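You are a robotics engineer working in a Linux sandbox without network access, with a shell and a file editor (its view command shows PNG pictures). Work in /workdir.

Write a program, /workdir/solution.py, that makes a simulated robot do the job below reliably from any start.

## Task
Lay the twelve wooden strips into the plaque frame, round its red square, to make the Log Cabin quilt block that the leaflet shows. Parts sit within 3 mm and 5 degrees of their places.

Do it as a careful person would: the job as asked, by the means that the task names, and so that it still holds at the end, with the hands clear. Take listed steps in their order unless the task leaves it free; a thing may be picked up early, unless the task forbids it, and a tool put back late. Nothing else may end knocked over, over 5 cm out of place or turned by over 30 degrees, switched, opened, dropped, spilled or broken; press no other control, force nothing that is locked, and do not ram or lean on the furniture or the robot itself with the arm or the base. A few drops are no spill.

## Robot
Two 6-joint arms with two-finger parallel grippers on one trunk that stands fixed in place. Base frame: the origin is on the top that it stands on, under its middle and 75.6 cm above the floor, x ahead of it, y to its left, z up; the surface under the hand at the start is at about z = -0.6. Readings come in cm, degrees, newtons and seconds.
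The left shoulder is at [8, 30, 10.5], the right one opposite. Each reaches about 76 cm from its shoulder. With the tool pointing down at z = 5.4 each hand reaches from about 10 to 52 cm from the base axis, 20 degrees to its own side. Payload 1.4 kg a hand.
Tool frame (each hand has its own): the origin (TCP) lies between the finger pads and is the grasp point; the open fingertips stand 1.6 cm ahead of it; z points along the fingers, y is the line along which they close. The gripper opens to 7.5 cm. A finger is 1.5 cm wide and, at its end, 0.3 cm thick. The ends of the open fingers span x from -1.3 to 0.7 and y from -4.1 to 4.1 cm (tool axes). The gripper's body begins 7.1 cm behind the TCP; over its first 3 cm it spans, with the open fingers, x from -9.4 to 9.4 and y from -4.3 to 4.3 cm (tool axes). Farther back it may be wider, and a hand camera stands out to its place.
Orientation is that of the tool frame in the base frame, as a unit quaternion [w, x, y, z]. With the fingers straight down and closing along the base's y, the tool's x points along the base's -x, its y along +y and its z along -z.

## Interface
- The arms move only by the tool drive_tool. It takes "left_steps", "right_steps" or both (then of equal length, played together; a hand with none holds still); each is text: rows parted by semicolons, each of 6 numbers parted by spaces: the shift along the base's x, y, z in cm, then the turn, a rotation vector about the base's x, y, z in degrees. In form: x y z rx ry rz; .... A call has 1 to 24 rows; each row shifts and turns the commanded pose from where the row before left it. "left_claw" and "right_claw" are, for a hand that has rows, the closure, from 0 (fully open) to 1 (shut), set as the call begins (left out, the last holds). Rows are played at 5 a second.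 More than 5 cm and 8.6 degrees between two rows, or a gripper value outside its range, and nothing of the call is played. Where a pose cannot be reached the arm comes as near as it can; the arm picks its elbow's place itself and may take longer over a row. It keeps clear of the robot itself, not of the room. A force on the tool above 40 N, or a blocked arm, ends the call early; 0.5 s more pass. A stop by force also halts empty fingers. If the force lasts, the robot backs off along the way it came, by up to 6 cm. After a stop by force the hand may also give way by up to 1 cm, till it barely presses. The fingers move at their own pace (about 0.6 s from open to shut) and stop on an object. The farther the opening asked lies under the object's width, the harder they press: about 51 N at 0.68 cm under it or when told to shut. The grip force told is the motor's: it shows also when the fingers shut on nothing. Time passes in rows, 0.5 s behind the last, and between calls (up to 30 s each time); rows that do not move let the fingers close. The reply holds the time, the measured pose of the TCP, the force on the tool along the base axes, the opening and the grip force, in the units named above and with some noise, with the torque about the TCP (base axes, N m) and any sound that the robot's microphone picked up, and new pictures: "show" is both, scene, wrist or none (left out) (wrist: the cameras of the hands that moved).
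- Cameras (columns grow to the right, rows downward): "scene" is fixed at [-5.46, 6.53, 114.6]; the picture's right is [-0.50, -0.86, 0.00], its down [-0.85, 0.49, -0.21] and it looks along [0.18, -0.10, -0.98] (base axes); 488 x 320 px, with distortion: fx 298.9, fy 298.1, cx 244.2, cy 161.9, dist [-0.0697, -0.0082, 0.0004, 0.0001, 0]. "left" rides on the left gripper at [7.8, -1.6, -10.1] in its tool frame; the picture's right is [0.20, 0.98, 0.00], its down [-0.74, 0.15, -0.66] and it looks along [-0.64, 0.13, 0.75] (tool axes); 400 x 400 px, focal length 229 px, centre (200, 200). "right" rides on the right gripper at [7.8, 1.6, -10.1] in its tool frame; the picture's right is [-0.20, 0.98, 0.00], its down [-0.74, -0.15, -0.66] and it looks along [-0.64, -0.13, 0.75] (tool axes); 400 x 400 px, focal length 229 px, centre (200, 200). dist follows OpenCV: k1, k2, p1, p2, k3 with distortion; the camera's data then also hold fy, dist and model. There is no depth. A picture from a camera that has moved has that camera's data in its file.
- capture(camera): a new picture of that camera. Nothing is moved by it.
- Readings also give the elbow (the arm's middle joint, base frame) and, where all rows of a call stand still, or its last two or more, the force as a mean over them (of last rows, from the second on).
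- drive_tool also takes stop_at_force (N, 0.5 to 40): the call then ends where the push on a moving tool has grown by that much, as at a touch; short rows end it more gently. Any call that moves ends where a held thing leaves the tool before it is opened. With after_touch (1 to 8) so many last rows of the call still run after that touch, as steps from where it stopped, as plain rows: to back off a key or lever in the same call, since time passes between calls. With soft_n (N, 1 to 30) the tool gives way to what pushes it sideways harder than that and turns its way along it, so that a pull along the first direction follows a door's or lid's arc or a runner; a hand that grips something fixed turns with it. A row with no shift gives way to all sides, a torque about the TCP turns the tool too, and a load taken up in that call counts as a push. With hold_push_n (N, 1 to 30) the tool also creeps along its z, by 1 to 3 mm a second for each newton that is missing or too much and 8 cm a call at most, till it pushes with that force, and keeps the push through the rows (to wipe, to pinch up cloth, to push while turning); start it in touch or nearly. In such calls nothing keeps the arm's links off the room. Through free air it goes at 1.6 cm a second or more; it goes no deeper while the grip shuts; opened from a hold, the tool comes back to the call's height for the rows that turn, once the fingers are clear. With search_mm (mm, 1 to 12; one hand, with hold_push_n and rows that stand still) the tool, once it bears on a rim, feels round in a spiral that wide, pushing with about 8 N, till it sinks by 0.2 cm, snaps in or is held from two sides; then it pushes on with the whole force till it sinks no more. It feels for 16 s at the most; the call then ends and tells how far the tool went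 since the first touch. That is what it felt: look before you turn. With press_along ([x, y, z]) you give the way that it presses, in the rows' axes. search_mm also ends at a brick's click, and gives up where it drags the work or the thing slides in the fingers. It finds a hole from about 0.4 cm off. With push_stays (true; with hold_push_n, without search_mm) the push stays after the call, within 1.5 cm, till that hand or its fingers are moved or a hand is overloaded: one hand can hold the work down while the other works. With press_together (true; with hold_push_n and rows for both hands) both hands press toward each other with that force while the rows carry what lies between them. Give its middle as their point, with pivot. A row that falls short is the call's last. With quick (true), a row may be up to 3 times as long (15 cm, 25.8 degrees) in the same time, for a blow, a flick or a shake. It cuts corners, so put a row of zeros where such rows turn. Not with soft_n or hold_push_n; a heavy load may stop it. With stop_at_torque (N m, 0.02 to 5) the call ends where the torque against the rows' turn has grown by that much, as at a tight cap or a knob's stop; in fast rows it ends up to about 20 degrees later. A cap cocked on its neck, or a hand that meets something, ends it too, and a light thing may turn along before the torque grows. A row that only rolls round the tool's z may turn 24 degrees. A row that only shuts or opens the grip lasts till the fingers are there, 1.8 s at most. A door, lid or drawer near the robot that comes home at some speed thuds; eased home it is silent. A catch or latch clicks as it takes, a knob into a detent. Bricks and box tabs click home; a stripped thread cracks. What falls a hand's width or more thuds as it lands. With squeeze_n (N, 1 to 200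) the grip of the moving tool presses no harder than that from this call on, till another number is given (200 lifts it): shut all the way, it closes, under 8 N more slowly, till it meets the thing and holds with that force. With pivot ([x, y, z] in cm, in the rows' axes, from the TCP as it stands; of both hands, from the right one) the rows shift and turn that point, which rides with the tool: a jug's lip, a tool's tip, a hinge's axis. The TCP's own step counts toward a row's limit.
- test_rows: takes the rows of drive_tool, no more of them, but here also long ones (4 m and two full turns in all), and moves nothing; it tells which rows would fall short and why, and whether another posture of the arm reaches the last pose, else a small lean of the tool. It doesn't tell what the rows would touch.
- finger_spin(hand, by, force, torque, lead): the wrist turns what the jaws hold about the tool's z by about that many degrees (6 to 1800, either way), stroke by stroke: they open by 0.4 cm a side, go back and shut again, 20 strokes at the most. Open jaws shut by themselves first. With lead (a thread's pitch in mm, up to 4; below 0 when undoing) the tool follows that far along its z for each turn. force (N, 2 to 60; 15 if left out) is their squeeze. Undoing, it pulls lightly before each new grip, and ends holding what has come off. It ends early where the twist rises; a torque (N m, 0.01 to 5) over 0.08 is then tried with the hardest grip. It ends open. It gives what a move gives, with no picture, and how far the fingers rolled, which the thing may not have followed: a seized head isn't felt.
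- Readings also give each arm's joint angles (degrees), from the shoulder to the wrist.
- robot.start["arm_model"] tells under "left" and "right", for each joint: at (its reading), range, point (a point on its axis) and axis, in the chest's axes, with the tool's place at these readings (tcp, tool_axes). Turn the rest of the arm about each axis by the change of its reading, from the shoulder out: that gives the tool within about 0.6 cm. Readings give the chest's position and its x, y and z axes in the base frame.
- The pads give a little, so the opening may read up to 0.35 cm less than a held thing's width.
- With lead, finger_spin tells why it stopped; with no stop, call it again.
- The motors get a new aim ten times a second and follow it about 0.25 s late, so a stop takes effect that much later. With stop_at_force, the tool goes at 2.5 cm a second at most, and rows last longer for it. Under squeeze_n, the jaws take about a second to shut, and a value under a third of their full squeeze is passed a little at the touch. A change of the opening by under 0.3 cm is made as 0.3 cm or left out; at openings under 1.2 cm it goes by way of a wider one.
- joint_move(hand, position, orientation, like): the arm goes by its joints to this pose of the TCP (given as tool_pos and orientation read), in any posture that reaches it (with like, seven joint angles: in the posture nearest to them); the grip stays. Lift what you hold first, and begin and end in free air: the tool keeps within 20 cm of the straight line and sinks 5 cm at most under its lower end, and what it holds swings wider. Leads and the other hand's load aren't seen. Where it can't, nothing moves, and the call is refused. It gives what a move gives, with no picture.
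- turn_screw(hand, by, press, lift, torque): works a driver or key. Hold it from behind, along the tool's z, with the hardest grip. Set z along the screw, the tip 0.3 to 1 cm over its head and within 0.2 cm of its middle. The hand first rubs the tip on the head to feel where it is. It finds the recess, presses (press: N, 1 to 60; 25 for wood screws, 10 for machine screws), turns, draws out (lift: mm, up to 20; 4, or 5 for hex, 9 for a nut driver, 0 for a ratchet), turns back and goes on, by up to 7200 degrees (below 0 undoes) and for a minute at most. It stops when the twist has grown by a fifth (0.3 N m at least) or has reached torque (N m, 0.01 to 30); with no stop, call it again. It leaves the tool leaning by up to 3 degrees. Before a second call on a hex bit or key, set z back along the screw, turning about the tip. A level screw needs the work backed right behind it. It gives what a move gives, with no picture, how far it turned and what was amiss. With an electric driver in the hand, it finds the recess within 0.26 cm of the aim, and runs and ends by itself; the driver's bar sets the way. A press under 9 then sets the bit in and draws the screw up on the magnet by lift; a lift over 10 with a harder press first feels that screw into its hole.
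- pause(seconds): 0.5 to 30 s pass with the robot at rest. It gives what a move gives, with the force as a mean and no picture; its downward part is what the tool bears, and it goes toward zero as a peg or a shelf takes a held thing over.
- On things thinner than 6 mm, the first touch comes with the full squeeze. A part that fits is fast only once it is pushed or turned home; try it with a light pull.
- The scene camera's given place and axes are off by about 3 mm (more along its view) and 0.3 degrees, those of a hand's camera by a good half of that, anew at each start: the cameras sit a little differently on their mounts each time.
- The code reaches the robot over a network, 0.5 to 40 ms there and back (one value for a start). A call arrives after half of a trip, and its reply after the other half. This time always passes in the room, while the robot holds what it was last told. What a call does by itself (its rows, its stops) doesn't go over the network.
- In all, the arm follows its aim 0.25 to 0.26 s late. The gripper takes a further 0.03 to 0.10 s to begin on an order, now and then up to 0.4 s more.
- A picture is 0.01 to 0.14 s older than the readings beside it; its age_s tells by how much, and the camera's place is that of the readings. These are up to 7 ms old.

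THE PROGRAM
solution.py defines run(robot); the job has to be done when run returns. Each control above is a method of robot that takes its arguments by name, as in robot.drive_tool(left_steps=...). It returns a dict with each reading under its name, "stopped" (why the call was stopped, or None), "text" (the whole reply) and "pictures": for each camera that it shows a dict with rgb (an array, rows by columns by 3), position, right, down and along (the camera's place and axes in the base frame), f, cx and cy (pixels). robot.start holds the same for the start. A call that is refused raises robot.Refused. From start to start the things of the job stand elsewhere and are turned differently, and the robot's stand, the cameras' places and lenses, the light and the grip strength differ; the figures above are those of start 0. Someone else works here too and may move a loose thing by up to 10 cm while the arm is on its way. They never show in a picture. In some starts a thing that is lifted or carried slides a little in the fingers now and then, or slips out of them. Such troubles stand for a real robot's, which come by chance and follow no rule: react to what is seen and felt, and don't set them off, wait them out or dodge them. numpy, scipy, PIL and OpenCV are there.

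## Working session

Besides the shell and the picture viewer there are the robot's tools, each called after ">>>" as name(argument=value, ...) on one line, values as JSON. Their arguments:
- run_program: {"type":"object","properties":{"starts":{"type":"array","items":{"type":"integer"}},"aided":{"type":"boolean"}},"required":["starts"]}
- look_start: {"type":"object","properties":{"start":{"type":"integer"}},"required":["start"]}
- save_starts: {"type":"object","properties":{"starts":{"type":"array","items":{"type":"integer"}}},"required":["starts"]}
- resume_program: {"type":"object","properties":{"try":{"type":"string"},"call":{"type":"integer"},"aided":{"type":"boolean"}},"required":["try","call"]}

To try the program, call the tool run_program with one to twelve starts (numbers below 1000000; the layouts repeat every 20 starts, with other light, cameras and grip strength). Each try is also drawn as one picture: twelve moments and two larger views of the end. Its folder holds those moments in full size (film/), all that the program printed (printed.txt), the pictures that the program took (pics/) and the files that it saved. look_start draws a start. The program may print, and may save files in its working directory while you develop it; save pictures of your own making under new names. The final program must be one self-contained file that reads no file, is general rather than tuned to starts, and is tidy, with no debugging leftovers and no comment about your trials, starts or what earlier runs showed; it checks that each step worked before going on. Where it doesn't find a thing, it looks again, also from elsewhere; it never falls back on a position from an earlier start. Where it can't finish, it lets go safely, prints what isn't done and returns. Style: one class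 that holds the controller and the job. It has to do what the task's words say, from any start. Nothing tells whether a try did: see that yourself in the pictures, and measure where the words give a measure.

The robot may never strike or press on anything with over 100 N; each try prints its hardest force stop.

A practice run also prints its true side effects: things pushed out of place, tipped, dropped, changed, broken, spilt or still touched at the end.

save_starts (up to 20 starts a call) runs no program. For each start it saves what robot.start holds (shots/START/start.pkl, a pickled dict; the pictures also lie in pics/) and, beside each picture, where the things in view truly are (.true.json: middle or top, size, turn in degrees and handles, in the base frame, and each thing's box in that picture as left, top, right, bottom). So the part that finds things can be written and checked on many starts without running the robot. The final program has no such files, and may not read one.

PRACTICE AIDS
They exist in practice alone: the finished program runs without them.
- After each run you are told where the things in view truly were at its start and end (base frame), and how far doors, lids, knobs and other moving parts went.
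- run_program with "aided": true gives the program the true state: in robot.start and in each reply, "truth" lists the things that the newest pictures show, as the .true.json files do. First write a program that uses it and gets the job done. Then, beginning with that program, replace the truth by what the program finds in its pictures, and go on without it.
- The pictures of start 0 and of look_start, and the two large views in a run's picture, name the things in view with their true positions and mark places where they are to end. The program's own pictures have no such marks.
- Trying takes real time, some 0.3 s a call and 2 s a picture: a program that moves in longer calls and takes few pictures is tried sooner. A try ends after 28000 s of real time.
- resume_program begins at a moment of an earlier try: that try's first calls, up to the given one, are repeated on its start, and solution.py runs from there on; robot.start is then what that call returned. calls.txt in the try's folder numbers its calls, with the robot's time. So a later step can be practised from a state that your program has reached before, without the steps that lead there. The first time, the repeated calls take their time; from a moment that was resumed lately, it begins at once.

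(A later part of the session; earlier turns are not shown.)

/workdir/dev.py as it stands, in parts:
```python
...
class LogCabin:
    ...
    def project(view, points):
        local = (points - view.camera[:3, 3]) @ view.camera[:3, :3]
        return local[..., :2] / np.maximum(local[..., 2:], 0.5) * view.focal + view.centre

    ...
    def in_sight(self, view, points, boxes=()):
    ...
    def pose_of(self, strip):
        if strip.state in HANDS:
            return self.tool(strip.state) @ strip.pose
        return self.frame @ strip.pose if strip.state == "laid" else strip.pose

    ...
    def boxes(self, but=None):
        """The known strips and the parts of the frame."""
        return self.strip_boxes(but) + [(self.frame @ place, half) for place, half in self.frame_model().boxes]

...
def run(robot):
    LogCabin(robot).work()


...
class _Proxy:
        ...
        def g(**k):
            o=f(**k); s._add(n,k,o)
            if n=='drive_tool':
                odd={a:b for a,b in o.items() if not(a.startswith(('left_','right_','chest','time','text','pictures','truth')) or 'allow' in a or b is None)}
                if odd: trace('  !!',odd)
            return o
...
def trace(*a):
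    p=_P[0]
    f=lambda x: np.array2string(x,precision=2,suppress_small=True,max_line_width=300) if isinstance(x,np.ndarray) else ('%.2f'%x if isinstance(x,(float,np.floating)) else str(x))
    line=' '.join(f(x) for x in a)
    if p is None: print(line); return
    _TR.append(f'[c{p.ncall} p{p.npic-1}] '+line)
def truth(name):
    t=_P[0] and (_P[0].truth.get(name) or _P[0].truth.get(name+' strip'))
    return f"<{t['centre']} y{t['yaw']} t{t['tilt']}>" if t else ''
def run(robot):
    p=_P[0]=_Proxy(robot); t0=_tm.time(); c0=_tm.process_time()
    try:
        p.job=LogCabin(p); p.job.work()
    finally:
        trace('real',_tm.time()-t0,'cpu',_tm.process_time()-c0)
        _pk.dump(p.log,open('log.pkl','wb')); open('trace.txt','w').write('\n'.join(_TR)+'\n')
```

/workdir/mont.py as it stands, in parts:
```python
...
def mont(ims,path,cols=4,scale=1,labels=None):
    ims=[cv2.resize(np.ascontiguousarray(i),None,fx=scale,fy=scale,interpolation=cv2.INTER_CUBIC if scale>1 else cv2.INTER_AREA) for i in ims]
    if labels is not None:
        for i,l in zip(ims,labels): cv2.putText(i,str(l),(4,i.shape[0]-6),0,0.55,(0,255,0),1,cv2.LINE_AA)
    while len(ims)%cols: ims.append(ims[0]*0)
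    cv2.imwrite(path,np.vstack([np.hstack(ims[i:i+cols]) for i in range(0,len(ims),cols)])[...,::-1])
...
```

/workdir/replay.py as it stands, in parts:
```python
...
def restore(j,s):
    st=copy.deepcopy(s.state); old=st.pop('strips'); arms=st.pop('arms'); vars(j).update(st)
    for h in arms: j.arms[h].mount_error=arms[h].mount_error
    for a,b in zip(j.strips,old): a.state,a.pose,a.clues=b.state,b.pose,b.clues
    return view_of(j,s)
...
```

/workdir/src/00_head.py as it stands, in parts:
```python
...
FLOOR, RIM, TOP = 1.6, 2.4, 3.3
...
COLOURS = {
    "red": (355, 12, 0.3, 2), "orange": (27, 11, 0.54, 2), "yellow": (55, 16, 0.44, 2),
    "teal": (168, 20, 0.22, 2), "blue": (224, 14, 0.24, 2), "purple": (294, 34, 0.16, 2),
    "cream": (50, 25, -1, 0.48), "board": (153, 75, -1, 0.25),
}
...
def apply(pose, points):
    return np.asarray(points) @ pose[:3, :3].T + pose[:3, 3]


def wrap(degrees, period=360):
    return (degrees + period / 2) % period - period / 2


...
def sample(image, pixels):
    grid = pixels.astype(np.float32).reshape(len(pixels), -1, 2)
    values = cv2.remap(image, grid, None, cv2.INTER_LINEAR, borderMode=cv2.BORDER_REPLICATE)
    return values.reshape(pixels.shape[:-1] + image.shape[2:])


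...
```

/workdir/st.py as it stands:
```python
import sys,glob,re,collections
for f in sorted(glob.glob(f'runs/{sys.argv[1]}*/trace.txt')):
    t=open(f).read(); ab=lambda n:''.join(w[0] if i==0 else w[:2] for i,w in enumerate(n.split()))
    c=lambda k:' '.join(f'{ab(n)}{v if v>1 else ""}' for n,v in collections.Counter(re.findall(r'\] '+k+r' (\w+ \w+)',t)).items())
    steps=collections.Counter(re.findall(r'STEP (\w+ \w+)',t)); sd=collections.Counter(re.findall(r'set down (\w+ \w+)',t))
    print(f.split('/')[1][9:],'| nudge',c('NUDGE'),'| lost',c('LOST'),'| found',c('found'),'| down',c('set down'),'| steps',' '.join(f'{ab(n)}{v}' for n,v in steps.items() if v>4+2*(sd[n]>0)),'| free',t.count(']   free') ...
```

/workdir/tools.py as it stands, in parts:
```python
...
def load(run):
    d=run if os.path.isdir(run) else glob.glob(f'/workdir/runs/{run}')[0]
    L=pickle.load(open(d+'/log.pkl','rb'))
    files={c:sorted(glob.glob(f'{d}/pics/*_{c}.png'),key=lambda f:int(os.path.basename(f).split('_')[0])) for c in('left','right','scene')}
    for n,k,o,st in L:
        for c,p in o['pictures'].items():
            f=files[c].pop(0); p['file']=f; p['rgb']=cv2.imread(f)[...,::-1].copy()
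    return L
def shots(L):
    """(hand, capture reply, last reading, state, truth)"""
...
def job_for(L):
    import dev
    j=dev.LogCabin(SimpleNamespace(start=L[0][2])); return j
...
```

>>> run_program(starts=[11,18,5,1,3,4,6,8], aided=true)

```text
start 11: the program ran to its end; ended at 1388 s after 831 calls; force stops 0; side effects: none; picture: runs/010_start11/film.png
truly, at the start (base frame, cm): plaque frame middle [32.0, -17.0, 0.9], turned -95.0 degrees; short cream strip middle [24.3, -0.1, 0.9], turned 90.0 degrees; long cream strip middle [37.8, -32.0, 0.9], turned -93.0 degrees; short teal strip middle [11.5, 10.9, 0.1], turned 26.0 degrees; long teal strip middle [5.8, -45.3, 0.1], turned 15.0 degrees; short yellow strip middle [45.3, -33.9, 0.9], turned -98.0 degrees; long yellow strip middle [44.9, 5.5, 0.9], turned -5.0 degrees; short blue strip middle [22.8, -35.5, 0.9], turned 142.0 degrees; long blue strip middle [37.5, -41.5, 0.9], turned -11.0 degrees; short orange strip middle [30.3, 6.7, 0.9], turned -5.0 degrees; long orange strip middle [32.1, -47.7, 0.9], turned -10.0 degrees; short purple strip middle [37.6, -2.3, 0.9], turned -180.0 degrees; long purple strip middle [41.8, 11.8, 0.9], turned -5.0 degrees; doll quilt middle [48.8, 28.1, 1.3], its own corners [[46.5, 32.0, -0.7], [38.9, 19.3, 0.5], [54.0, 18.8, -0.7], [51.1, 36.9, -0.3]], 28% lying open; second strip board middle [33.4, -40.4, -0.4], turned -93.0 degrees; log cabin leaflet middle [60.3, -19.5, 12.5], turned -95.0 degrees
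truly, at the end (base frame, cm): plaque frame middle [32.0, -17.0, 0.9], turned -95.0 degrees; short cream strip middle [31.8, -19.5, 1.7], turned -3.0 degrees; long cream strip middle [29.3, -18.0, 1.7], turned -95.0 degrees; short teal strip middle [30.9, -14.5, 1.7], turned -5.0 degrees; long teal strip middle [17.2, -10.9, 0.1], turned -90.0 degrees; short yellow strip middle [45.3, -33.9, 0.9], turned -98.0 degrees; long yellow strip middle [44.9, 5.5, 0.9], turned -5.0 degrees; short blue strip middle [22.8, -35.5, 0.9], turned 142.0 degrees; long blue strip middle [37.5, -41.5, 0.9], turned -11.0 degrees; short orange strip middle [30.3, 6.7, 0.9], turned -5.0 degrees; long orange strip middle [32.1, -47.7, 0.9], turned -10.0 degrees; short purple strip middle [37.6, -2.3, 0.9], turned -180.0 degrees; long purple strip middle [41.8, 11.8, 0.9], turned -5.0 degrees; second strip board middle [33.4, -40.4, -0.4], turned -93.0 degrees; doll quilt middle [48.8, 28.1, 1.3], its own corners [[46.5, 32.0, -0.7], [38.9, 19.3, 0.5], [54.0, 18.8, -0.7], [51.1, 36.9, -0.3]], 28% lying open; first strip board middle [37.0, 6.2, -0.4], turned -95.0 degrees
Not done: long teal

start 18: the program ran to its end; ended at 650 s after 505 calls; force stops 0; side effects: none; picture: runs/010_start18/film.png
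truly, at the start (base frame, cm): plaque frame middle [31.5, -15.4, 0.9], turned -84.0 degrees; short cream strip middle [26.3, 2.9, 0.9], turned 98.0 degrees; long cream strip middle [24.3, -37.8, 0.9], turned -3.0 degrees; short teal strip middle [14.2, 20.7, 0.1], turned -127.0 degrees; short yellow strip middle [44.1, -32.7, 0.9], turned -3.0 degrees; long yellow strip middle [44.8, 8.3, 0.9], turned -3.0 degrees; short blue strip middle [27.1, -32.0, 0.9], turned -3.0 degrees; long blue strip middle [37.9, -39.7, 0.9], turned -177.0 degrees; short orange strip middle [31.3, 4.8, 0.9], turned 77.0 degrees; long orange strip middle [39.9, -44.6, 0.9], turned -3.0 degrees; short purple strip middle [42.1, 2.4, 0.9], turned -3.0 degrees; long purple strip middle [41.4, 14.4, 0.9], turned -3.0 degrees; doll quilt middle [47.8, 31.1, 1.3], its own corners [[45.3, 34.8, -0.7], [38.2, 21.9, 0.6], [53.4, 21.9, -0.6], [49.6, 39.9, -0.2]], 28% lying open; second strip board middle [34.7, -38.3, -0.3], turned -93.0 degrees; first strip board middle [36.9, 8.6, -0.3], turned -93.0 degrees; log cabin leaflet middle [61.2, -16.0, 12.5], turned -93.0 degrees
truly, at the end (base frame, cm): plaque frame middle [31.5, -15.4, 0.9], turned -84.0 degrees; short cream strip middle [31.7, -17.8, 1.7], turned 6.0 degrees; long cream strip middle [29.2, -16.9, 1.7], turned 96.0 degrees; short teal strip middle [30.1, -13.2, 1.7], turned -174.0 degrees; long teal strip middle [33.9, -15.2, 1.7], turned 96.0 degrees; short yellow strip middle [32.0, -20.3, 1.7], turned 6.0 degrees; long yellow strip middle [26.8, -17.2, 1.7], turned -84.0 degrees; short blue strip middle [29.8, -10.8, 1.7], turned 6.0 degrees; long blue strip middle [36.3, -15.0, 1.7], turned -84.0 degrees; short orange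 strip middle [32.2, -22.8, 1.7], turned 6.0 degrees; long orange strip middle [24.3, -17.4, 1.7], turned 96.0 degrees; short purple strip middle [29.5, -8.4, 1.7], turned 6.0 degrees; long purple strip middle [38.7, -14.7, 1.7], turned -84.0 degrees; second strip board middle [34.7, -38.3, -0.3], turned -93.0 degrees; doll quilt middle [47.8, 31.1, 1.3], its own corners [[45.3, 34.8, -0.7], [38.2, 21.9, 0.6], [53.4, 21.9, -0.6], [49.6, 39.9, -0.2]], 28% lying open; first strip board middle [36.9, 8.6, -0.3], turned -93.0 degrees

start 5: the program ran to its end; ended at 617 s after 488 calls; force stops 0; side effects: none; picture: runs/010_start5/film.png
truly, at the start (base frame, cm): plaque frame middle [37.6, -12.2, 0.9], turned -87.0 degrees; short cream strip middle [24.6, 3.1, 0.9], turned 7.0 degrees; long cream strip middle [30.6, -37.5, 0.9], turned 7.0 degrees; short teal strip middle [15.5, 10.7, 0.1], turned 13.0 degrees; long teal strip middle [19.6, -42.9, 0.1], turned 179.0 degrees; short yellow strip middle [49.3, -29.2, 0.9], turned 7.0 degrees; long yellow strip middle [43.2, 11.3, 0.9], turned 7.0 degrees; short blue strip middle [37.6, -32.3, 0.9], turned 101.0 degrees; long blue strip middle [41.8, -45.4, 0.9], turned 98.0 degrees; short orange strip middle [28.7, 9.6, 0.9], turned 7.0 degrees; long orange strip middle [49.9, -45.0, 0.9], turned -49.0 degrees; short purple strip middle [41.5, 5.1, 0.9], turned 7.0 degrees; long purple strip middle [38.9, 16.9, 0.9], turned 7.0 degrees; doll quilt middle [42.5, 34.3, 1.4], its own corners [[39.4, 37.6, -0.6], [34.6, 23.7, 0.6], [49.5, 26.2, -0.6], [42.9, 43.3, -0.2]], 28% lying open; second strip board middle [40.9, -36.3, -0.3], turned -83.0 degrees; first strip board middle [35.4,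 10.4, -0.3], turned -83.0 degrees
truly, at the end (base frame, cm): plaque frame middle [37.6, -12.2, 0.9], turned -87.0 degrees; short cream strip middle [37.8, -14.6, 1.7], turned 3.0 degrees; long cream strip middle [35.3, -13.6, 1.7], turned 93.0 degrees; short teal strip middle [36.2, -9.9, 1.7], turned 3.0 degrees; long teal strip middle [40.0, -12.1, 1.7], turned -87.0 degrees; short yellow strip middle [37.9, -17.1, 1.7], turned 3.0 degrees; long yellow strip middle [32.8, -13.7, 1.7], turned -87.0 degrees; short blue strip middle [36.0, -7.5, 1.7], turned 3.0 degrees; long blue strip middle [42.4, -12.1, 1.7], turned -87.0 degrees; short orange strip middle [37.9, -19.6, 1.7], turned 3.0 degrees; long orange strip middle [30.3, -13.9, 1.7], turned 93.0 degrees; short purple strip middle [36.0, -5.1, 1.7], turned 3.0 degrees; long purple strip middle [44.9, -11.9, 1.7], turned -87.0 degrees; second strip board middle [40.9, -36.3, -0.3], turned -83.0 degrees; doll quilt middle [42.5, 34.3, 1.4], its own corners [[39.4, 37.6, -0.6], [34.6, 23.7, 0.6], [49.5, 26.2, -0.6], [42.9, 43.3, -0.2]], 28% lying open; first strip board middle [35.4, 10.4, -0.3], turned -83.0 degrees

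start 1: the program ran to its end; ended at 551 s after 361 calls; force stops 0; side effects: none; picture: runs/010_start1/film.png
truly, at the start (base frame, cm): plaque frame middle [24.2, -11.9, 0.7], turned -9.0 degrees; short cream strip middle [23.6, 4.2, 0.7], turned -4.0 degrees; short teal strip middle [12.7, 17.0, -0.1], turned 116.0 degrees; long teal strip middle [10.2, -42.5, -0.1], turned 38.0 degrees; short yellow strip middle [41.6, -32.3, 0.7], turned -4.0 degrees; long yellow strip middle [43.5, 8.7, 0.7], turned -4.0 degrees; short blue strip middle [18.7, -31.6, 0.6], turned 0.0 degrees; long blue strip middle [38.7, -38.1, 0.7], turned -4.0 degrees; short orange strip middle [28.9, 9.8, 0.7], turned -4.0 degrees; long orange strip middle [37.1, -43.9, 0.7], turned -4.0 degrees; short purple strip middle [33.9, 3.0, 0.7], turned 172.0 degrees; long purple strip middle [40.3, 15.0, 0.7], turned -4.0 degrees; doll quilt middle [47.2, 31.4, 1.1], its own corners [[44.8, 35.2, -0.9], [37.4, 22.5, 0.3], [52.5, 22.1, -0.9], [49.3, 40.2, -0.5]], 28% lying open; second strip board middle [32.1, -37.5, -0.6], turned -94.0 degrees; log cabin leaflet middle [59.5, -16.2, 12.3], turned -93.0 degrees; first strip board middle [35.6, 9.3, -0.6], turned -94.0 degrees
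truly, at the end (base frame, cm): plaque frame middle [24.2, -11.9, 0.7], turned -9.0 degrees; short cream strip middle [23.9, -14.3, 1.5], turned -99.0 degrees; long cream strip middle [21.6, -12.7, 1.5], turned 81.0 degrees; short teal strip middle [23.5, -9.3, 1.5], turned -10.0 degrees; long teal strip middle [26.7, -12.2, 1.5], turned 81.0 degrees; short yellow strip middle [23.5, -16.7, 1.5], turned -9.0 degrees; long yellow strip middle [19.2, -12.3, 1.5], turned -99.0 degrees; short blue strip middle [18.7, -31.6, 0.6], turned 0.0 degrees; long blue strip middle [38.7, -38.1, 0.7], turned -4.0 degrees; short orange strip middle [28.9, 9.8, 0.7], turned -4.0 degrees; long orange strip middle [37.1, -43.9, 0.7], turned -4.0 degrees; short purple strip middle [33.9, 3.0, 0.7], turned 172.0 degrees; long purple strip middle [40.3, 15.0, 0.7], turned -4.0 degrees; second strip board middle [32.1, -37.5, -0.6], turned -94.0 degrees; doll quilt middle [47.2, 31.4, 1.1], its own corners [[44.8, 35.2, -0.9], [37.4, 22.5, 0.3], [52.5, 22.1, -0.9], [49.3, 40.2, -0.5]], 28% lying open; first strip board middle [35.6, 9.3, -0.6], turned -94.0 degrees
Not done: short blue

start 3: the program ran to its end; ended at 604 s after 480 calls; force stops 0; side effects: none; picture: runs/010_start3/film.png
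truly, at the start (base frame, cm): plaque frame middle [27.0, -16.0, 0.7], turned 179.0 degrees; short cream strip middle [22.6, -0.8, 0.7], turned -102.0 degrees; long cream strip middle [18.8, -37.5, 0.7], turned -4.0 degrees; short teal strip middle [20.3, 17.7, 0.3], turned 168.0 degrees; long teal strip middle [17.8, -47.4, 0.7], turned 11.0 degrees; short yellow strip middle [38.7, -36.4, 0.7], turned -6.0 degrees; long yellow strip middle [40.7, 5.2, 0.7], turned -5.0 degrees; short blue strip middle [27.6, -34.0, 0.7], turned 133.0 degrees; long blue strip middle [35.6, -42.1, 0.7], turned -6.0 degrees; short orange strip middle [20.7, 7.1, 0.7], turned 169.0 degrees; long orange strip middle [33.8, -47.9, 0.7], turned -6.0 degrees; short purple strip middle [37.7, -0.5, 0.7], turned -5.0 degrees; long purple strip middle [37.6, 11.5, 0.7], turned -5.0 degrees; doll quilt middle [44.8, 27.9, 1.2], its own corners [[42.4, 31.7, -0.8], [34.8, 19.1, 0.4], [49.9, 18.5, -0.8], [47.0, 36.6, -0.4]], 28% lying open; log cabin leaflet middle [56.0, -19.8, 12.3], turned -95.0 degrees; second strip board middle [29.0, -41.3, -0.5], turned -96.0 degrees
truly, at the end (base frame, cm): plaque frame middle [27.0, -16.0, 0.7], turned 179.0 degrees; short cream strip middle [27.0, -18.4, 1.5], turned -91.0 degrees; long cream strip middle [24.6, -17.2, 1.5], turned 89.0 degrees; short teal strip middle [25.8, -13.6, 1.5], turned -1.0 degrees; long teal strip middle [29.4, -16.1, 1.5], turned 89.0 degrees; short yellow strip middle [26.8, -20.9, 1.5], turned -1.0 degrees; long yellow strip middle [22.1, -17.2, 1.5], turned 88.0 degrees; short blue strip middle [25.9, -11.2, 1.5], turned 179.0 degrees; long blue strip middle [31.8, -16.2, 1.5], turned 89.0 degrees; short orange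 strip middle [26.8, -23.4, 1.5], turned -1.0 degrees; long orange strip middle [19.6, -17.2, 1.5], turned 89.0 degrees; short purple strip middle [25.9, -8.7, 1.5], turned -1.0 degrees; long purple strip middle [34.3, -16.2, 1.5], turned 89.0 degrees; second strip board middle [29.0, -41.3, -0.5], turned -96.0 degrees; doll quilt middle [44.8, 27.9, 1.2], its own corners [[42.4, 31.7, -0.8], [34.8, 19.1, 0.4], [49.9, 18.5, -0.8], [47.0, 36.6, -0.4]], 28% lying open; log cabin leaflet middle [56.0, -19.8, 12.3], turned -95.0 degrees

start 4: the program ran to its end; ended at 607 s after 359 calls; force stops 0; side effects: none; picture: runs/010_start4/film.png
truly, at the start (base frame, cm): plaque frame middle [36.9, -12.0, 1.0], turned -91.0 degrees; short cream strip middle [30.3, 6.4, 1.0], turned -44.0 degrees; long cream strip middle [28.8, -34.4, 1.0], turned -168.0 degrees; short teal strip middle [12.5, 18.9, 0.2], turned -9.0 degrees; short yellow strip middle [44.2, -32.1, 1.0], turned -9.0 degrees; long yellow strip middle [45.3, 11.8, 1.0], turned -3.0 degrees; short blue strip middle [27.3, -29.3, 1.0], turned -9.0 degrees; long blue strip middle [40.8, -37.6, 1.0], turned -9.0 degrees; short orange strip middle [30.7, 12.6, 1.0], turned -3.0 degrees; long orange strip middle [38.9, -45.3, 1.0], turned 26.0 degrees; short purple strip middle [42.5, 6.0, 1.0], turned -3.0 degrees; long purple strip middle [41.9, 18.0, 1.0], turned -3.0 degrees; doll quilt middle [48.5, 34.6, 1.5], its own corners [[46.0, 38.4, -0.5], [38.8, 25.5, 0.7], [54.0, 25.4, -0.5], [50.4, 43.4, -0.1]], 28% lying open; second strip board middle [34.2, -36.6, -0.2], turned -99.0 degrees; first strip board middle [37.4, 12.2, -0.2], turned -93.0 degrees; log cabin leaflet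 middle [61.5, -12.6, 12.6], turned -93.0 degrees
truly, at the end (base frame, cm): plaque frame middle [36.9, -12.0, 1.0], turned -91.0 degrees; short cream strip middle [37.1, -14.5, 1.8], turned -178.0 degrees; long cream strip middle [34.4, -13.2, 1.8], turned -91.0 degrees; short teal strip middle [35.8, -9.5, 1.8], turned 178.0 degrees; long teal strip middle [12.2, -39.2, 0.2], turned 112.0 degrees; short yellow strip middle [44.2, -32.1, 1.0], turned -9.0 degrees; long yellow strip middle [45.3, 11.8, 1.0], turned -3.0 degrees; short blue strip middle [27.3, -29.3, 1.0], turned -9.0 degrees; long blue strip middle [40.8, -37.6, 1.0], turned -9.0 degrees; short orange strip middle [30.7, 12.6, 1.0], turned -3.0 degrees; long orange strip middle [38.9, -45.3, 1.0], turned 26.0 degrees; short purple strip middle [42.5, 6.0, 1.0], turned -3.0 degrees; long purple strip middle [41.9, 18.0, 1.0], turned -3.0 degrees; second strip board middle [34.2, -36.6, -0.2], turned -99.0 degrees; doll quilt middle [48.5, 34.6, 1.5], its own corners [[46.0, 38.4, -0.5], [38.8, 25.5, 0.7], [54.0, 25.4, -0.5], [50.4, 43.4, -0.1]], 28% lying open; first strip board middle [37.4, 12.2, -0.2], turned -93.0 degrees
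Not done: long teal

start 6: the program ran to its end; ended at 516 s after 345 calls; force stops 0; side effects: none; picture: runs/010_start6/film.png
truly, at the start (base frame, cm): plaque frame middle [36.5, -10.8, 0.9], turned -94.0 degrees; short cream strip middle [27.9, 19.2, 0.9], turned -58.0 degrees; long cream strip middle [27.6, -32.5, 0.9], turned 1.0 degrees; short teal strip middle [14.2, 16.5, 0.1], turned 79.0 degrees; long teal strip middle [22.9, -41.9, 0.6], turned -125.0 degrees; short yellow strip middle [47.0, -26.2, 0.9], turned 1.0 degrees; long yellow strip middle [44.9, 14.8, 0.9], turned 1.0 degrees; short blue strip middle [29.9, -26.5, 0.9], turned 1.0 degrees; long blue strip middle [44.6, -32.2, 0.9], turned 1.0 degrees; short orange strip middle [30.3, 14.5, 0.9], turned 1.0 degrees; long orange strip middle [40.3, -42.9, 0.7], turned 35.0 degrees; short purple strip middle [26.0, 5.0, 0.8], turned 14.0 degrees; long purple strip middle [41.1, 20.7, 0.9], turned 1.0 degrees; second strip board middle [37.9, -32.3, -0.4], turned -89.0 degrees; doll quilt middle [46.4, 37.8, 1.3], its own corners [[43.7, 41.3, -0.7], [37.5, 28.0, 0.5], [52.6, 29.0, -0.7], [47.7, 46.7, -0.3]], 28% lying open; first strip board middle [37.0, 14.7, -0.4], turned -89.0 degrees
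truly, at the end (base frame, cm): plaque frame middle [36.5, -10.8, 0.9], turned -94.0 degrees; short cream strip middle [36.5, -13.4, 1.7], turned 175.0 degrees; long cream strip middle [33.8, -11.8, 1.7], turned 84.0 degrees; short teal strip middle [35.2, -8.3, 1.7], turned -4.0 degrees; long teal strip middle [22.9, -41.9, 0.6], turned -125.0 degrees; short yellow strip middle [47.0, -26.2, 0.9], turned 1.0 degrees; long yellow strip middle [44.9, 14.8, 0.9], turned 1.0 degrees; short blue strip middle [29.9, -26.5, 0.9], turned 1.0 degrees; long blue strip middle [44.6, -32.2, 0.9], turned 1.0 degrees; short orange strip middle [30.3, 14.5, 0.9], turned 1.0 degrees; long orange strip middle [40.3, -42.9, 0.7], turned 35.0 degrees; short purple strip middle [26.0, 5.0, 0.8], turned 14.0 degrees; long purple strip middle [41.1, 20.7, 0.9], turned 1.0 degrees; second strip board middle [37.9, -32.3, -0.4], turned -89.0 degrees; doll quilt middle [46.4, 37.8, 1.3], its own corners [[43.7, 41.3, -0.7], [37.5, 28.0, 0.5], [52.6, 29.0, -0.7], [47.7, 46.7, -0.3]], 28% lying open; first strip board middle [37.0, 14.7, -0.4], turned -89.0 degrees
Not done: long teal

start 8: the program ran to its end; ended at 701 s after 532 calls; force stops 0; side effects: none; picture: runs/010_start8/film.png
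truly, at the start (base frame, cm): plaque frame middle [31.3, -15.5, 0.8], turned -88.0 degrees; short cream strip middle [25.5, 0.4, 0.8], turned 175.0 degrees; long cream strip middle [30.1, -44.7, 0.8], turned 108.0 degrees; short teal strip middle [9.4, 15.2, 0.0], turned 26.0 degrees; long teal strip middle [21.3, -45.6, 0.7], turned -5.0 degrees; short yellow strip middle [44.2, -32.6, 0.8], turned 2.0 degrees; long yellow strip middle [39.6, 8.9, 0.8], turned -14.0 degrees; short blue strip middle [27.3, -30.5, 0.8], turned -21.0 degrees; long blue strip middle [42.0, -38.6, 0.8], turned 2.0 degrees; short orange strip middle [26.7, 7.8, 0.8], turned 2.0 degrees; long orange strip middle [39.7, -49.9, 0.6], turned 141.0 degrees; short purple strip middle [39.1, 2.3, 0.8], turned 2.0 degrees; long purple strip middle [37.4, 14.2, 0.8], turned 2.0 degrees; doll quilt middle [42.4, 31.3, 1.3], its own corners [[39.6, 34.9, -0.7], [33.6, 21.4, 0.5], [48.7, 22.7, -0.7], [43.5, 40.3, -0.3]], 28% lying open; second strip board middle [35.3, -38.9, -0.4], turned -88.0 degrees; log cabin leaflet middle [59.9, -21.2, 12.4], turned -88.0 degrees
truly, at the end (base frame, cm): plaque frame middle [31.3, -15.6, 0.8], turned -88.0 degrees; short cream strip middle [31.4, -18.0, 1.6], turned 2.0 degrees; long cream strip middle [29.0, -16.8, 1.6], turned -87.0 degrees; short teal strip middle [30.0, -13.2, 1.6], turned -178.0 degrees; long teal strip middle [33.8, -15.5, 1.6], turned 92.0 degrees; short yellow strip middle [31.5, -20.4, 1.6], turned 2.0 degrees; long yellow strip middle [26.5, -17.0, 1.6], turned -88.0 degrees; short blue strip middle [29.9, -10.8, 1.6], turned 2.0 degrees; long blue strip middle [36.2, -15.5, 1.6], turned 92.0 degrees; short orange strip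 middle [31.5, -22.9, 1.6], turned 2.0 degrees; long orange strip middle [24.0, -17.1, 1.6], turned -88.0 degrees; short purple strip middle [29.8, -8.4, 1.6], turned 2.0 degrees; long purple strip middle [38.6, -15.3, 1.6], turned -88.0 degrees; second strip board middle [35.3, -38.9, -0.4], turned -88.0 degrees; doll quilt middle [42.4, 31.3, 1.3], its own corners [[39.6, 34.9, -0.7], [33.6, 21.4, 0.5], [48.7, 22.7, -0.7], [43.5, 40.3, -0.3]], 28% lying open; first strip board middle [33.4, 8.1, -0.4], turned -88.0 degrees
```

```bash
cd /workdir && python3 st.py 010; cat > T <<'E'
#!/bin/bash
# T run pattern skip n width
grep -v "settle\|frame right\|frame left" runs/$1/trace.txt | sed -n "/STEP $2/,\$p" | tail -n +${3:-1} | head -${4:-12} | sed 's/  */ /g' | cut -c1-${5:-190}
E
chmod +x T; ./T 010_start11 "long teal" 1 20; echo; ./T 010_start1 "short blue" 1 10; echo; ./T 010_start4 "long teal" 1 10;echo; ./T 010_start6 "long teal" 1 10
```

```text
1 | nudge scr ste | lost  | found ste | down lye | steps ste5 | free 0 !! 0 ref 3
11 | nudge ste | lost ste4 lte13 | found ste4 lte14 | down lte | steps ste11 lte30 | free 0 !! 0 ref 4
18 | nudge ste lte lbl | lost  | found ste sbl | down lye lbl lpu | steps ste7 | free 0 !! 0 ref 3
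3 | nudge scr lcr ste spu | lost  | found sbl | down ste | steps  | free 1 !! 0 ref 0
4 | nudge scr | lost  | found  | down ste | steps ste18 | free 0 !! 0 ref 0
5 | nudge ste sye lye spu | lost  | found  | down lye lpu | steps  | free 0 !! 0 ref 0
6 | nudge  | lost lte15 | found lte15 | down scr ste | steps scr8 lte30 | free 0 !! 0 ref 1
8 | nudge scr ste spu | lost lpu2 | found sbl lpu2 | down ste lpu | steps lpu13 | free 1 !! 2 ref 0
[c259 p76] STEP long teal lost
[c262 p77] found long teal [ 5.26 -45.07 0.09] <[5.8, -45.3, 0.1] y15.0 t0>
[c262 p77] STEP long teal loose
[c263 p77] grip long teal right [0.7 4.4 4.4] [-69.78 -22.57 148.14 56.66 94.78 -84.56]
[c265 p78] track long teal 0.59 0.59 76 2 [ 0.04 -0.18 0.39 -1.97 -1.99 0.1 ] [ 5.3 -45.25 0.48] 3.61 <[5.8, -45.3, 0.1] y15.0 t0>
[c266 p78] refused right [ 5.41 -45.2 2.33] right hand would fall short: row 3, 4 (row 3: the arm would meet the robot's body; short by 0.8 cm and 0.0 degrees; no clear posture reaches the l
[c267 p78] refused right [ 4.88 -45.34 2.37] right hand would fall short: row 5, 6 (row 5: the arm would meet the robot's body; short by 0.7 cm and 0.0 degrees; no clear posture reaches the 
[c268 p78] refused right [ 5.41 -45.2 2.33] right hand would fall short: row 16 (row 16: the arm would meet the robot's body; short by 0.4 cm and 0.0 degrees; no clear posture reaches the la
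[c269 p78] refused right [ 5.94 -45.06 2.3 ] right hand would fall short: row 4, 5 (row 4: the arm would meet the robot's body; short by 1.3 cm and 0.0 degrees; no clear posture reaches the 
[c270 p78] grip long teal right [3.5 4.4 4.4] [-115.56 -12.34 140.53 55.51 84.68 49.32]
[c270 p78] STEP long teal loose
[c271 p78] grip long teal right [3.5 4.4 4.4] [-115.56 -12.34 140.53 55.51 84.68 49.32]
[c274 p79] track long teal 0.83 0.83 64 2 [ 0.15 0.26 -0.47 0.65 0.9 -0.09] [ 5.45 -44.99 0.01] 4.26 <[5.8, -45.3, 0.1] y15.0 t0>
[c275 p79] grip long teal right [3.83 3.93 3.93] [-114.45 -12.47 141.58 54.7 85.69 50.6 ]
[c277 p80] track long teal 0.81 0.81 68 2 [ 0.08 -0.05 0.07 1.53 -0.82 0.25] [ 5.53 -45.03 0.08] 3.40 <[5.8, -45.3, 0.1] y15.0 t0>
[c278 p80] grip long teal right [3.01 4.34 4.34] [-114.23 -10.38 140.24 55.67 85.57 50.56]
[c282 p80] closed long teal 2.32 [-0. -0.02 -0.06 -0.02 0.19 0.27] [0.3, -1.6, 0.2]
[c284 p81] held long teal 1 0.53 0.53 61 [ 0.03 -0.02 -0.16 -1.7 1.72 -0.16] [ 1.21 -0.02 1.89] 2.32
[c284 p81] held long teal 4 0.66 0.66 58 [ 0.02 -0. -0.15 -2.82 2.41 -0.56] [ 1.19 -0. 1.9 ] 2.32
[c284 p81] STEP long teal right

[c270 p71] STEP short blue lost
[c361 p109] real 407.76 cpu 14.84

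[c251 p63] STEP long teal lost
[c359 p109] real 424.69 cpu 16.98

[c216 p57] STEP long teal loose
[c217 p57] grip long teal right [0.7 4.4 7.5] [-28.52 -18.69 142.64 48.21 86.79 -82.97]
[c219 p58] track long teal 0.59 0.28 100 2 [-0.19 -0.07 0.18 0.7 0.93 -0.47] [ 21.99 -42.66 1.07] 7.49 <[22.9, -41.9, 0.6] y-125.0 t10>
[c219 p58] LOST long teal [ 22.18 -42.6 0.89] <[22.9, -41.9, 0.6] y-125.0 t10>
[c219 p58] STEP long teal lost
[c223 p60] found long teal [ 21.83 -42.66 1.03] <[22.9, -41.9, 0.6] y-125.0 t10>
[c223 p60] STEP long teal loose
[c224 p60] grip long teal right [0.7 4.4 7.5] [-29.61 -17.76 141.44 50.15 86.25 -84.3 ]
[c226 p61] track long teal 0.54 0.17 97 2 [ 0.18 0.05 0.05 -0.14 0.2 -0.56] [ 22.01 -42.6 1.08] 7.01 <[22.9, -41.9, 0.6] y-125.0 t10>
[c226 p61] LOST long teal [ 21.83 -42.66 1.03] <[22.9, -41.9, 0.6] y-125.0 t10>
```

```bash
cd /workdir && export OMP_NUM_THREADS=1 OPENBLAS_NUM_THREADS=1; ./T 010_start11 "long teal" 21 9 170; cat >> tools.py <<'E'
def near(run,name,ids=None,n=4,size=330):
    """best-placed pictures of a strip by truth"""
    import dev; from replay import restore
    L=load(run); S=shots(L); j=job_for(L); R=[]
    for i in ids or range(10,len(S)):
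        t=S[i].truth.get(name+' strip')
        if not t: continue
        v=restore(j,S[i]); c=np.array([t['centre']]); u=j.project(v,c)[0]
        if ids or j.in_sight(v,c)[0]: R.append((np.linalg.norm(c-v.camera[:3,3]),i,v,u))
    if not ids: R=sorted(R,key=lambda r:r[0])[:n]
    out=[]
    for d,i,v,u in R:
        im=v.rgb.astype(np.uint8).copy(); cv2.circle(im,tuple(u.astype(int).tolist()),3,(255,0,0),1); cv2.putText(im,f'{run[9:]}/{i}',(5,390),0,.6,(255,255,0),2); out.append(cv2.resize(im,(size,size),interpolation=cv2.INTER_AREA))
    return out
E
cat mont.py; python3 - <<'E'
from tools import *
ims=near('010_start1','short blue')+near('010_start4','long teal')+near('010_start6','long teal',[58,60])+near('010_start11','long teal',[78,84])
mont(ims,4,'v/a.png')
E
```

```text
[c287 p82] held long teal 0.15 0.00 0.37 61 [-0. 0.02 0. -0.02 0.01 0.01] [ 1.2 -0. 1.89] 2.32
[c287 p82] held long teal 1 0.00 0.39 61 [-0.02 0.01 0.04 -0.68 -0.13 0.2 ] [ 1.19 -0.01 1.93] 2.32
[c287 p82] held long teal 4 0.00 0.44 60 [-0.12 0. 0.2 -2.33 -2.72 -0.31] [ 1.08 -0.02 2.09] 2.32
[c291 p84] held long teal 0.15 0.00 0.39 61 [-0. 0.02 0. -0.02 0.03 0.01] [ 1.21 -0. 1.89] 2.32
[c291 p84] held long teal 1 0.00 0.40 61 [ 0. 0.01 -0. -0.51 0.38 0.18] [ 1.21 -0.01 1.89] 2.32
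[c291 p84] held long teal 4 0.00 0.46 60 [-0.12 0. 0.19 -2.56 -2.65 -0.28] [ 1.09 -0.02 2.08] 2.32
[c295 p86] held long teal 0.15 0.00 0.40 61 [-0. 0.01 0. -0.02 0.02 0.01] [ 1.21 -0.01 1.89] 2.32
[c295 p86] held long teal 1 0.00 0.42 61 [-0. 0.01 0.01 -0.61 0.19 0.16] [ 1.2 -0.01 1.9 ] 2.32
[c295 p86] held long teal 4 0.00 0.46 60 [-0.12 0. 0.2 -2.41 -2.65 -0.31] [ 1.09 -0.02 2.08] 2.32
import cv2,numpy as np,pickle,sys
def mont(ims,path,cols=4,scale=1,labels=None):
    ims=[cv2.resize(np.ascontiguousarray(i),None,fx=scale,fy=scale,interpolation=cv2.INTER_CUBIC if scale>1 else cv2.INTER_AREA) for i in ims]
    if labels is not None:
        for i,l in zip(ims,labels): cv2.putText(i,str(l),(4,i.shape[0]-6),0,0.55,(0,255,0),1,cv2.LINE_AA)
    while len(ims)%cols: ims.append(ims[0]*0)
    cv2.imwrite(path,np.vstack([np.hstack(ims[i:i+cols]) for i in range(0,len(ims),cols)])[...,::-1])
def pics(run):
    L=pickle.load(open(f'runs/{run}/log.pkl','rb'))
    return [(i,c,p,o) for i,(n,k,o) in enumerate(L) for c,p in o['pictures'].items() if c!='scene']Traceback (most recent call last):
  File "<stdin>", line 3, in <module>
  File "/workdir/mont.py", line 6, in mont
    while len(ims)%cols: ims.append(ims[0]*0)
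          ~~~~~~~~^~~~~
TypeError: unsupported operand type(s) for %: 'int' and 'str'
```

```bash
cd /workdir && export OMP_NUM_THREADS=1 OPENBLAS_NUM_THREADS=1; python3 - <<'E'
from tools import *
ims=near('010_start1','short blue')+near('010_start4','long teal')+near('010_start6','long teal',[58,60])+near('010_start11','long teal',[81,84])
mont(ims,'v/a.png')
E
```

```text
(no output)
```

View /workdir/v/a.png

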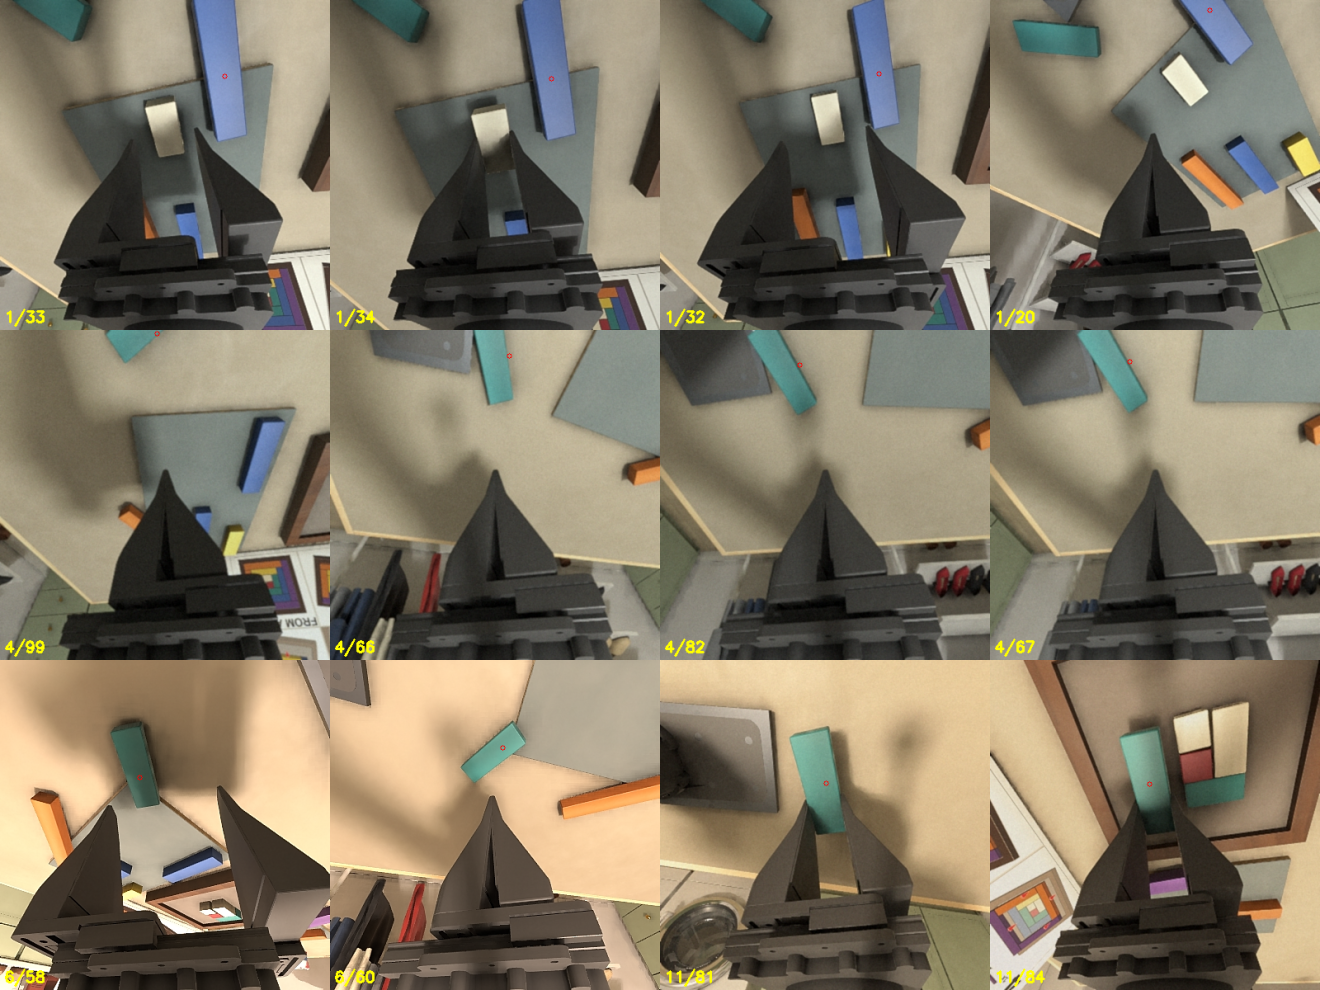

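```bash
cd /workdir && export OMP_NUM_THREADS=1 OPENBLAS_NUM_THREADS=1; cat > col2.py <<'E'
from tools import *; import dev,re; from dev import *; from replay import restore
from multiprocessing import Pool
def one(d):
    cv2.setNumThreads(1); L=load(d); S=shots(L); j=job_for(L); R=[]; W={}
    for i,s in enumerate(S[:135]):
        v=restore(j,s); m=cv2.erode(v.hidden,np.ones((21,21),np.uint8))>0; m[:150]=0; m[380:]=0; m[:,:70]=0; m[:,330:]=0
        px=v.smooth[m]; px=px[px.max(1)<240]; g=px.mean(0); W.setdefault(v.hand,[]).append(g/g.mean())
        if i<10: continue
        for x in j.strips:
            t=s.truth.get(x.name+' strip')
            if x.state=='lost' or not t: continue
            P=j.pose_of(x)
            if norm(P[:3,3]-t['centre'])>1 or norm(P[:3,3]-v.camera[:3,3])>30: continue
            pts=apply(P,np.linspace((-1,0,0),(1,0,0),3)*(x.half[0]-1.1))+(0,0,.9)
            for p in pts[j.in_sight(v,pts,j.boxes(but=x))]:
                u=j.project(v,p[None])
                if sample(cv2.dilate(v.sharp,np.ones((5,5))),u)[0]<.05: R.append((d[5:],i,v.hand,x.colour,sample(v.smooth,u)[0],g))
        for n,c,dz in(('plaque frame','red',None),('first strip board','board',.4),('second strip board','board',.4),(None,'table',0)):
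            if c=='red': pts=apply(j.frame,[(0,0,TOP+.05)])
            elif c=='table': pts=np.array([(14,-15,0),(12,-55,0),(16,22,0),(48,-17,0)])+(0,0,j.belief[2])
            elif n in s.truth: pts=np.array(s.truth[n]['centre'])+np.array([(-7,5,dz),(-7,-5,dz),(2,3,dz)])
            else: continue
            for p in pts[j.in_sight(v,pts,[(a,b+.7*(c!='red')) for a,b in j.boxes()])]:
                u=j.project(v,p[None])
                if norm(p-v.camera[:3,3])<30 and sample(cv2.dilate(v.sharp,np.ones((5,5))),u)[0]<.04: R.append((d[5:],i,v.hand,c,sample(v.smooth,u)[0],g))
    return [r+(np.mean(W[r[2]][:8],0),) for r in R]
if __name__=='__main__':
    D={d.split('_')[1]:d for d in sorted(glob.glob('runs/*')) if d[5:8]>='007' and d[5:8]!='009' and os.path.exists(d+'/log.pkl')}
    pickle.dump(sum(Pool(2).map(one,list(D.values())),[]),open('col2.pkl','wb'))
E
python3 col2.py; cat > col3.py <<'E'
from tools import *; from dev import *
R=pickle.load(open('col2.pkl','rb')); print(len({r[0] for r in R}))
for mode in('raw','pic','cam'):
    print(mode)
    for c in('red','orange','yellow','cream','table','teal','board','blue','purple'):
        r=[x for x in R if x[3]==c]; rgb=np.array([x[4]/({'raw':1,'pic':x[5]/x[5].mean(),'cam':x[6]}[mode]) for x in r],np.float32)
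        ok=np.array([45<x[4].max()<245 for x in r])
        h=cv2.cvtColor(rgb[ok][None]+4,cv2.COLOR_RGB2HSV)[0]; m=COLOURS.get(c,(40,))[0]; q=[1,5,50,95,99]
        print('  ',c.ljust(7),ok.sum(),(~ok).sum(),np.percentile(wrap(h[:,0]-m)+m,q).round(),np.percentile(h[:,1],q))
print(np.array(list({(x[0],x[2]):x[6] for x in R}.values())).T)
E
python3 col3.py
```

```text
multiprocessing.pool.RemoteTraceback: 
"""
Traceback (most recent call last):
  File "/workdir/col2.py", line 23, in one
    for p in pts[j.in_sight(v,pts,[(a,b+.7*(c!='red')) for a,b in j.boxes()])]:
                                      ~^~~~~~~~~~~~~~
TypeError: can only concatenate tuple (not "float") to tuple
"""

The above exception was the direct cause of the following exception:

Traceback (most recent call last):
  File "/workdir/col2.py", line 29, in <module>
    pickle.dump(sum(Pool(2).map(one,list(D.values())),[]),open('col2.pkl','wb'))
                    ~~~~~~~~~~~^^^^^^^^^^^^^^^^^^^^^^
TypeError: can only concatenate tuple (not "float") to tuple
Traceback (most recent call last):
  File "/workdir/col3.py", line 2, in <module>
    R=pickle.load(open('col2.pkl','rb')); print(len({r[0] for r in R}))
                  ~~~~^^^^^^^^^^^^^^^^^
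FileNotFoundError: [Errno 2] No such file or directory: 'col2.pkl'
```

```bash
cd /workdir && export OMP_NUM_THREADS=1 OPENBLAS_NUM_THREADS=1; sed -i "s/(a,b+.7/(a,np.array(b)+.7/" col2.py; python3 col2.py && python3 col3.py
```

```text
16
raw
   red     579 7 [358. 358. 362. 365. 366.] [0.41 0.44 0.55 0.6  0.62]
   orange  1062 223 [21. 22. 24. 27. 28.] [0.5  0.55 0.66 0.72 0.73]
   yellow  1511 573 [41. 42. 46. 53. 56.] [0.4  0.47 0.64 0.69 0.7 ]
   cream   2730 702 [34. 39. 44. 55. 61.] [0.08 0.11 0.24 0.33 0.37]
   table   374 26 [32. 35. 39. 47. 48.] [0.15 0.18 0.26 0.35 0.39]
   teal    2713 100 [149. 156. 166. 176. 177.] [0.25 0.29 0.39 0.45 0.47]
   board   1218 4 [ 39.  40.  73. 147. 228.] [0.06 0.06 0.11 0.19 0.42]
   blue    1506 62 [218. 218. 220. 223. 225.] [0.24 0.29 0.39 0.47 0.49]
   purple  1226 70 [274. 275. 293. 312. 319.] [0.19 0.23 0.31 0.36 0.38]
pic
   red     579 7 [346. 348. 352. 355. 356.] [0.36 0.38 0.49 0.55 0.56]
   orange  1062 223 [20. 21. 23. 27. 29.] [0.37 0.43 0.58 0.64 0.65]
   yellow  1511 573 [46. 47. 51. 65. 83.] [0.24 0.33 0.54 0.6  0.62]
   cream   2730 702 [ 40.  49.  78. 205. 215.] [0.01 0.02 0.06 0.12 0.23]
   table   374 26 [ 29.  35.  47. 137. 207.] [0.01 0.02 0.07 0.17 0.19]
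   teal    2713 100 [181. 183. 189. 193. 194.] [0.34 0.38 0.48 0.53 0.55]
   board   1218 4 [177. 188. 203. 214. 223.] [0.07 0.09 0.15 0.2  0.54]
   blue    1506 62 [221. 222. 223. 224. 225.] [0.41 0.44 0.53 0.57 0.58]
   purple  1226 70 [255. 259. 264. 269. 270.] [0.3  0.33 0.41 0.45 0.46]
cam
   red     579 7 [347. 349. 352. 355. 356.] [0.36 0.38 0.5  0.55 0.57]
   orange  1062 223 [19. 21. 23. 27. 28.] [0.39 0.43 0.58 0.64 0.65]
   yellow  1511 573 [46. 47. 50. 64. 76.] [0.25 0.34 0.55 0.6  0.62]
   cream   2730 702 [ 44.  48.  61. 201. 215.] [0.02 0.02 0.06 0.13 0.23]
   table   374 26 [ 29.  36.  44.  98. 212.] [0.02 0.03 0.07 0.15 0.17]
   teal    2713 100 [182. 184. 189. 192. 194.] [0.36 0.39 0.47 0.52 0.54]
   board   1218 4 [181. 189. 202. 209. 224.] [0.07 0.1  0.15 0.18 0.53]
   blue    1506 62 [222. 222. 223. 224. 225.] [0.42 0.44 0.52 0.56 0.57]
   purple  1226 70 [256. 260. 264. 269. 269.] [0.3  0.33 0.41 0.44 0.46]
[[1.1  1.12 1.14 1.12 1.09 1.05 1.12 1.1  1.13 1.12 1.16 1.11 1.19 1.17 1.14 1.15 1.1  1.12 1.11 1.11 1.13 1.1  1.13 1.06 1.08 1.04 1.06 1.07 1.12 1.19 1.11 1.09]
 [1.02 1.02 1.03 1.03 1.02 1.02 1.03 1.03 1.02 1.02 1.03 1.04 1.02 1.02 1.01 1.03 1.03 1.02 1.01 1.02 1.03 1.03 1.01 1.02 1.03 1.03 1.03 1.03 1.   1.   1.04 1.04]
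 [0.88 0.86 0.84 0.85 0.89 0.93 0.86 0.87 0.85 0.87 0.8  0.85 0.79 0.82 0.84 0.83 0.87 0.86 0.88 0.87 0.84 0.87 0.86 0.93 0.89 0.93 0.91 0.9  0.89 0.81 0.84 0.87]]
```

```bash
cd /workdir && export OMP_NUM_THREADS=1 OPENBLAS_NUM_THREADS=1; cat > col3.py <<'E'
from tools import *; from dev import *
R=pickle.load(open('col2.pkl','rb')); A=np.array([1.11,1.02,.87])
for mode,lo,hi in(('avg',45,225),('raw',225,256),('avg',225,256),('half',225,256),('avg',15,45)):
    print(mode,lo,hi)
    for c in('red','orange','yellow','cream','table','teal','board','blue','purple'):
        r=[x for x in R if x[3]==c and lo<x[4].max()<hi]
        if len(r)<8: continue
        rgb=np.array([x[4]/({'raw':1,'avg':x[6]/A,'half':(x[6]/A)**.5}[mode]) for x in r],np.float32)
        h=cv2.cvtColor(rgb[None]+4,cv2.COLOR_RGB2HSV)[0]; m=COLOURS.get(c,(40,))[0]; q=[1,5,50,95,99]
        print('  ',c.ljust(7),len(r),np.percentile(wrap(h[:,0]-m)+m,q).round(),np.percentile(h[:,1],q))
E
python3 col3.py
```

```text
avg 45 225
   red     561 [359. 360. 362. 363. 364.] [0.44 0.47 0.55 0.6  0.61]
   orange  846 [22. 22. 23. 26. 26.] [0.52 0.58 0.67 0.72 0.72]
   yellow  1057 [42. 42. 44. 47. 50.] [0.51 0.57 0.65 0.68 0.7 ]
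   cream   2038 [38. 39. 41. 44. 47.] [0.15 0.21 0.26 0.3  0.31]
   table   309 [35. 36. 38. 41. 44.] [0.21 0.23 0.27 0.32 0.33]
   teal    2702 [158. 161. 167. 171. 172.] [0.26 0.28 0.39 0.43 0.46]
   board   1215 [ 56.  60.  72.  86. 222.] [0.06 0.07 0.1  0.14 0.41]
   blue    1485 [219. 219. 221. 223. 224.] [0.26 0.3  0.39 0.44 0.46]
   purple  1215 [284. 286. 292. 304. 312.] [0.19 0.23 0.31 0.35 0.36]
raw 225 256
   red     25 [358. 358. 362. 366. 366.] [0.35 0.35 0.49 0.56 0.59]
   orange  438 [22. 23. 26. 31. 33.] [0.41 0.48 0.61 0.7  0.72]
   yellow  1027 [43. 45. 51. 60. 61.] [0.23 0.36 0.53 0.64 0.66]
   cream   1393 [-11.  40.  51.  66. 182.] [0.   0.02 0.15 0.25 0.29]
   table   91 [32. 34. 38. 48. 49.] [0.14 0.15 0.28 0.33 0.35]
   teal    11 [175. 175. 177. 177. 177.] [0.3  0.3  0.31 0.39 0.4 ]
   blue    35 [218. 219. 220. 221. 222.] [0.32 0.35 0.43 0.48 0.48]
   purple  12 [275. 275. 276. 323. 323.] [0.25 0.25 0.33 0.35 0.36]
avg 225 256
   red     25 [361. 361. 363. 365. 365.] [0.42 0.42 0.5  0.55 0.56]
   orange  438 [23. 24. 26. 32. 36.] [0.42 0.46 0.6  0.69 0.71]
   yellow  1027 [44. 45. 50. 62. 66.] [0.3  0.35 0.53 0.64 0.66]
   cream   1393 [ 33.  39.  47. 153. 199.] [0.01 0.03 0.16 0.24 0.25]
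   table   91 [37. 38. 40. 49. 65.] [0.15 0.17 0.25 0.27 0.27]
   teal    11 [159. 160. 161. 165. 166.] [0.26 0.26 0.27 0.36 0.37]
   blue    35 [217. 219. 220. 221. 222.] [0.27 0.29 0.36 0.41 0.41]
   purple  12 [288. 288. 295. 297. 297.] [0.22 0.22 0.28 0.31 0.32]
half 225 256
   red     25 [360. 361. 362. 365. 365.] [0.38 0.38 0.5  0.55 0.57]
   orange  438 [23. 24. 26. 32. 34.] [0.4  0.47 0.61 0.69 0.71]
   yellow  1027 [44. 45. 51. 61. 62.] [0.27 0.35 0.52 0.64 0.66]
   cream   1393 [ 33.  40.  48.  72. 195.] [0.01 0.03 0.16 0.24 0.26]
   table   91 [35. 37. 41. 44. 51.] [0.14 0.2  0.26 0.3  0.3 ]
   teal    11 [168. 168. 170. 171. 172.] [0.28 0.28 0.29 0.38 0.39]
   blue    35 [218. 219. 220. 221. 222.] [0.31 0.32 0.39 0.44 0.45]
   purple  12 [284. 284. 285. 307. 307.] [0.22 0.22 0.31 0.33 0.34]
avg 15 45
   teal    100 [121. 147. 157. 161. 163.] [0.11 0.26 0.32 0.36 0.37]
   blue    48 [219. 220. 222. 226. 226.] [0.23 0.24 0.28 0.36 0.36]
   purple  69 [296. 300. 309. 317. 323.] [0.21 0.21 0.24 0.27 0.29]
```

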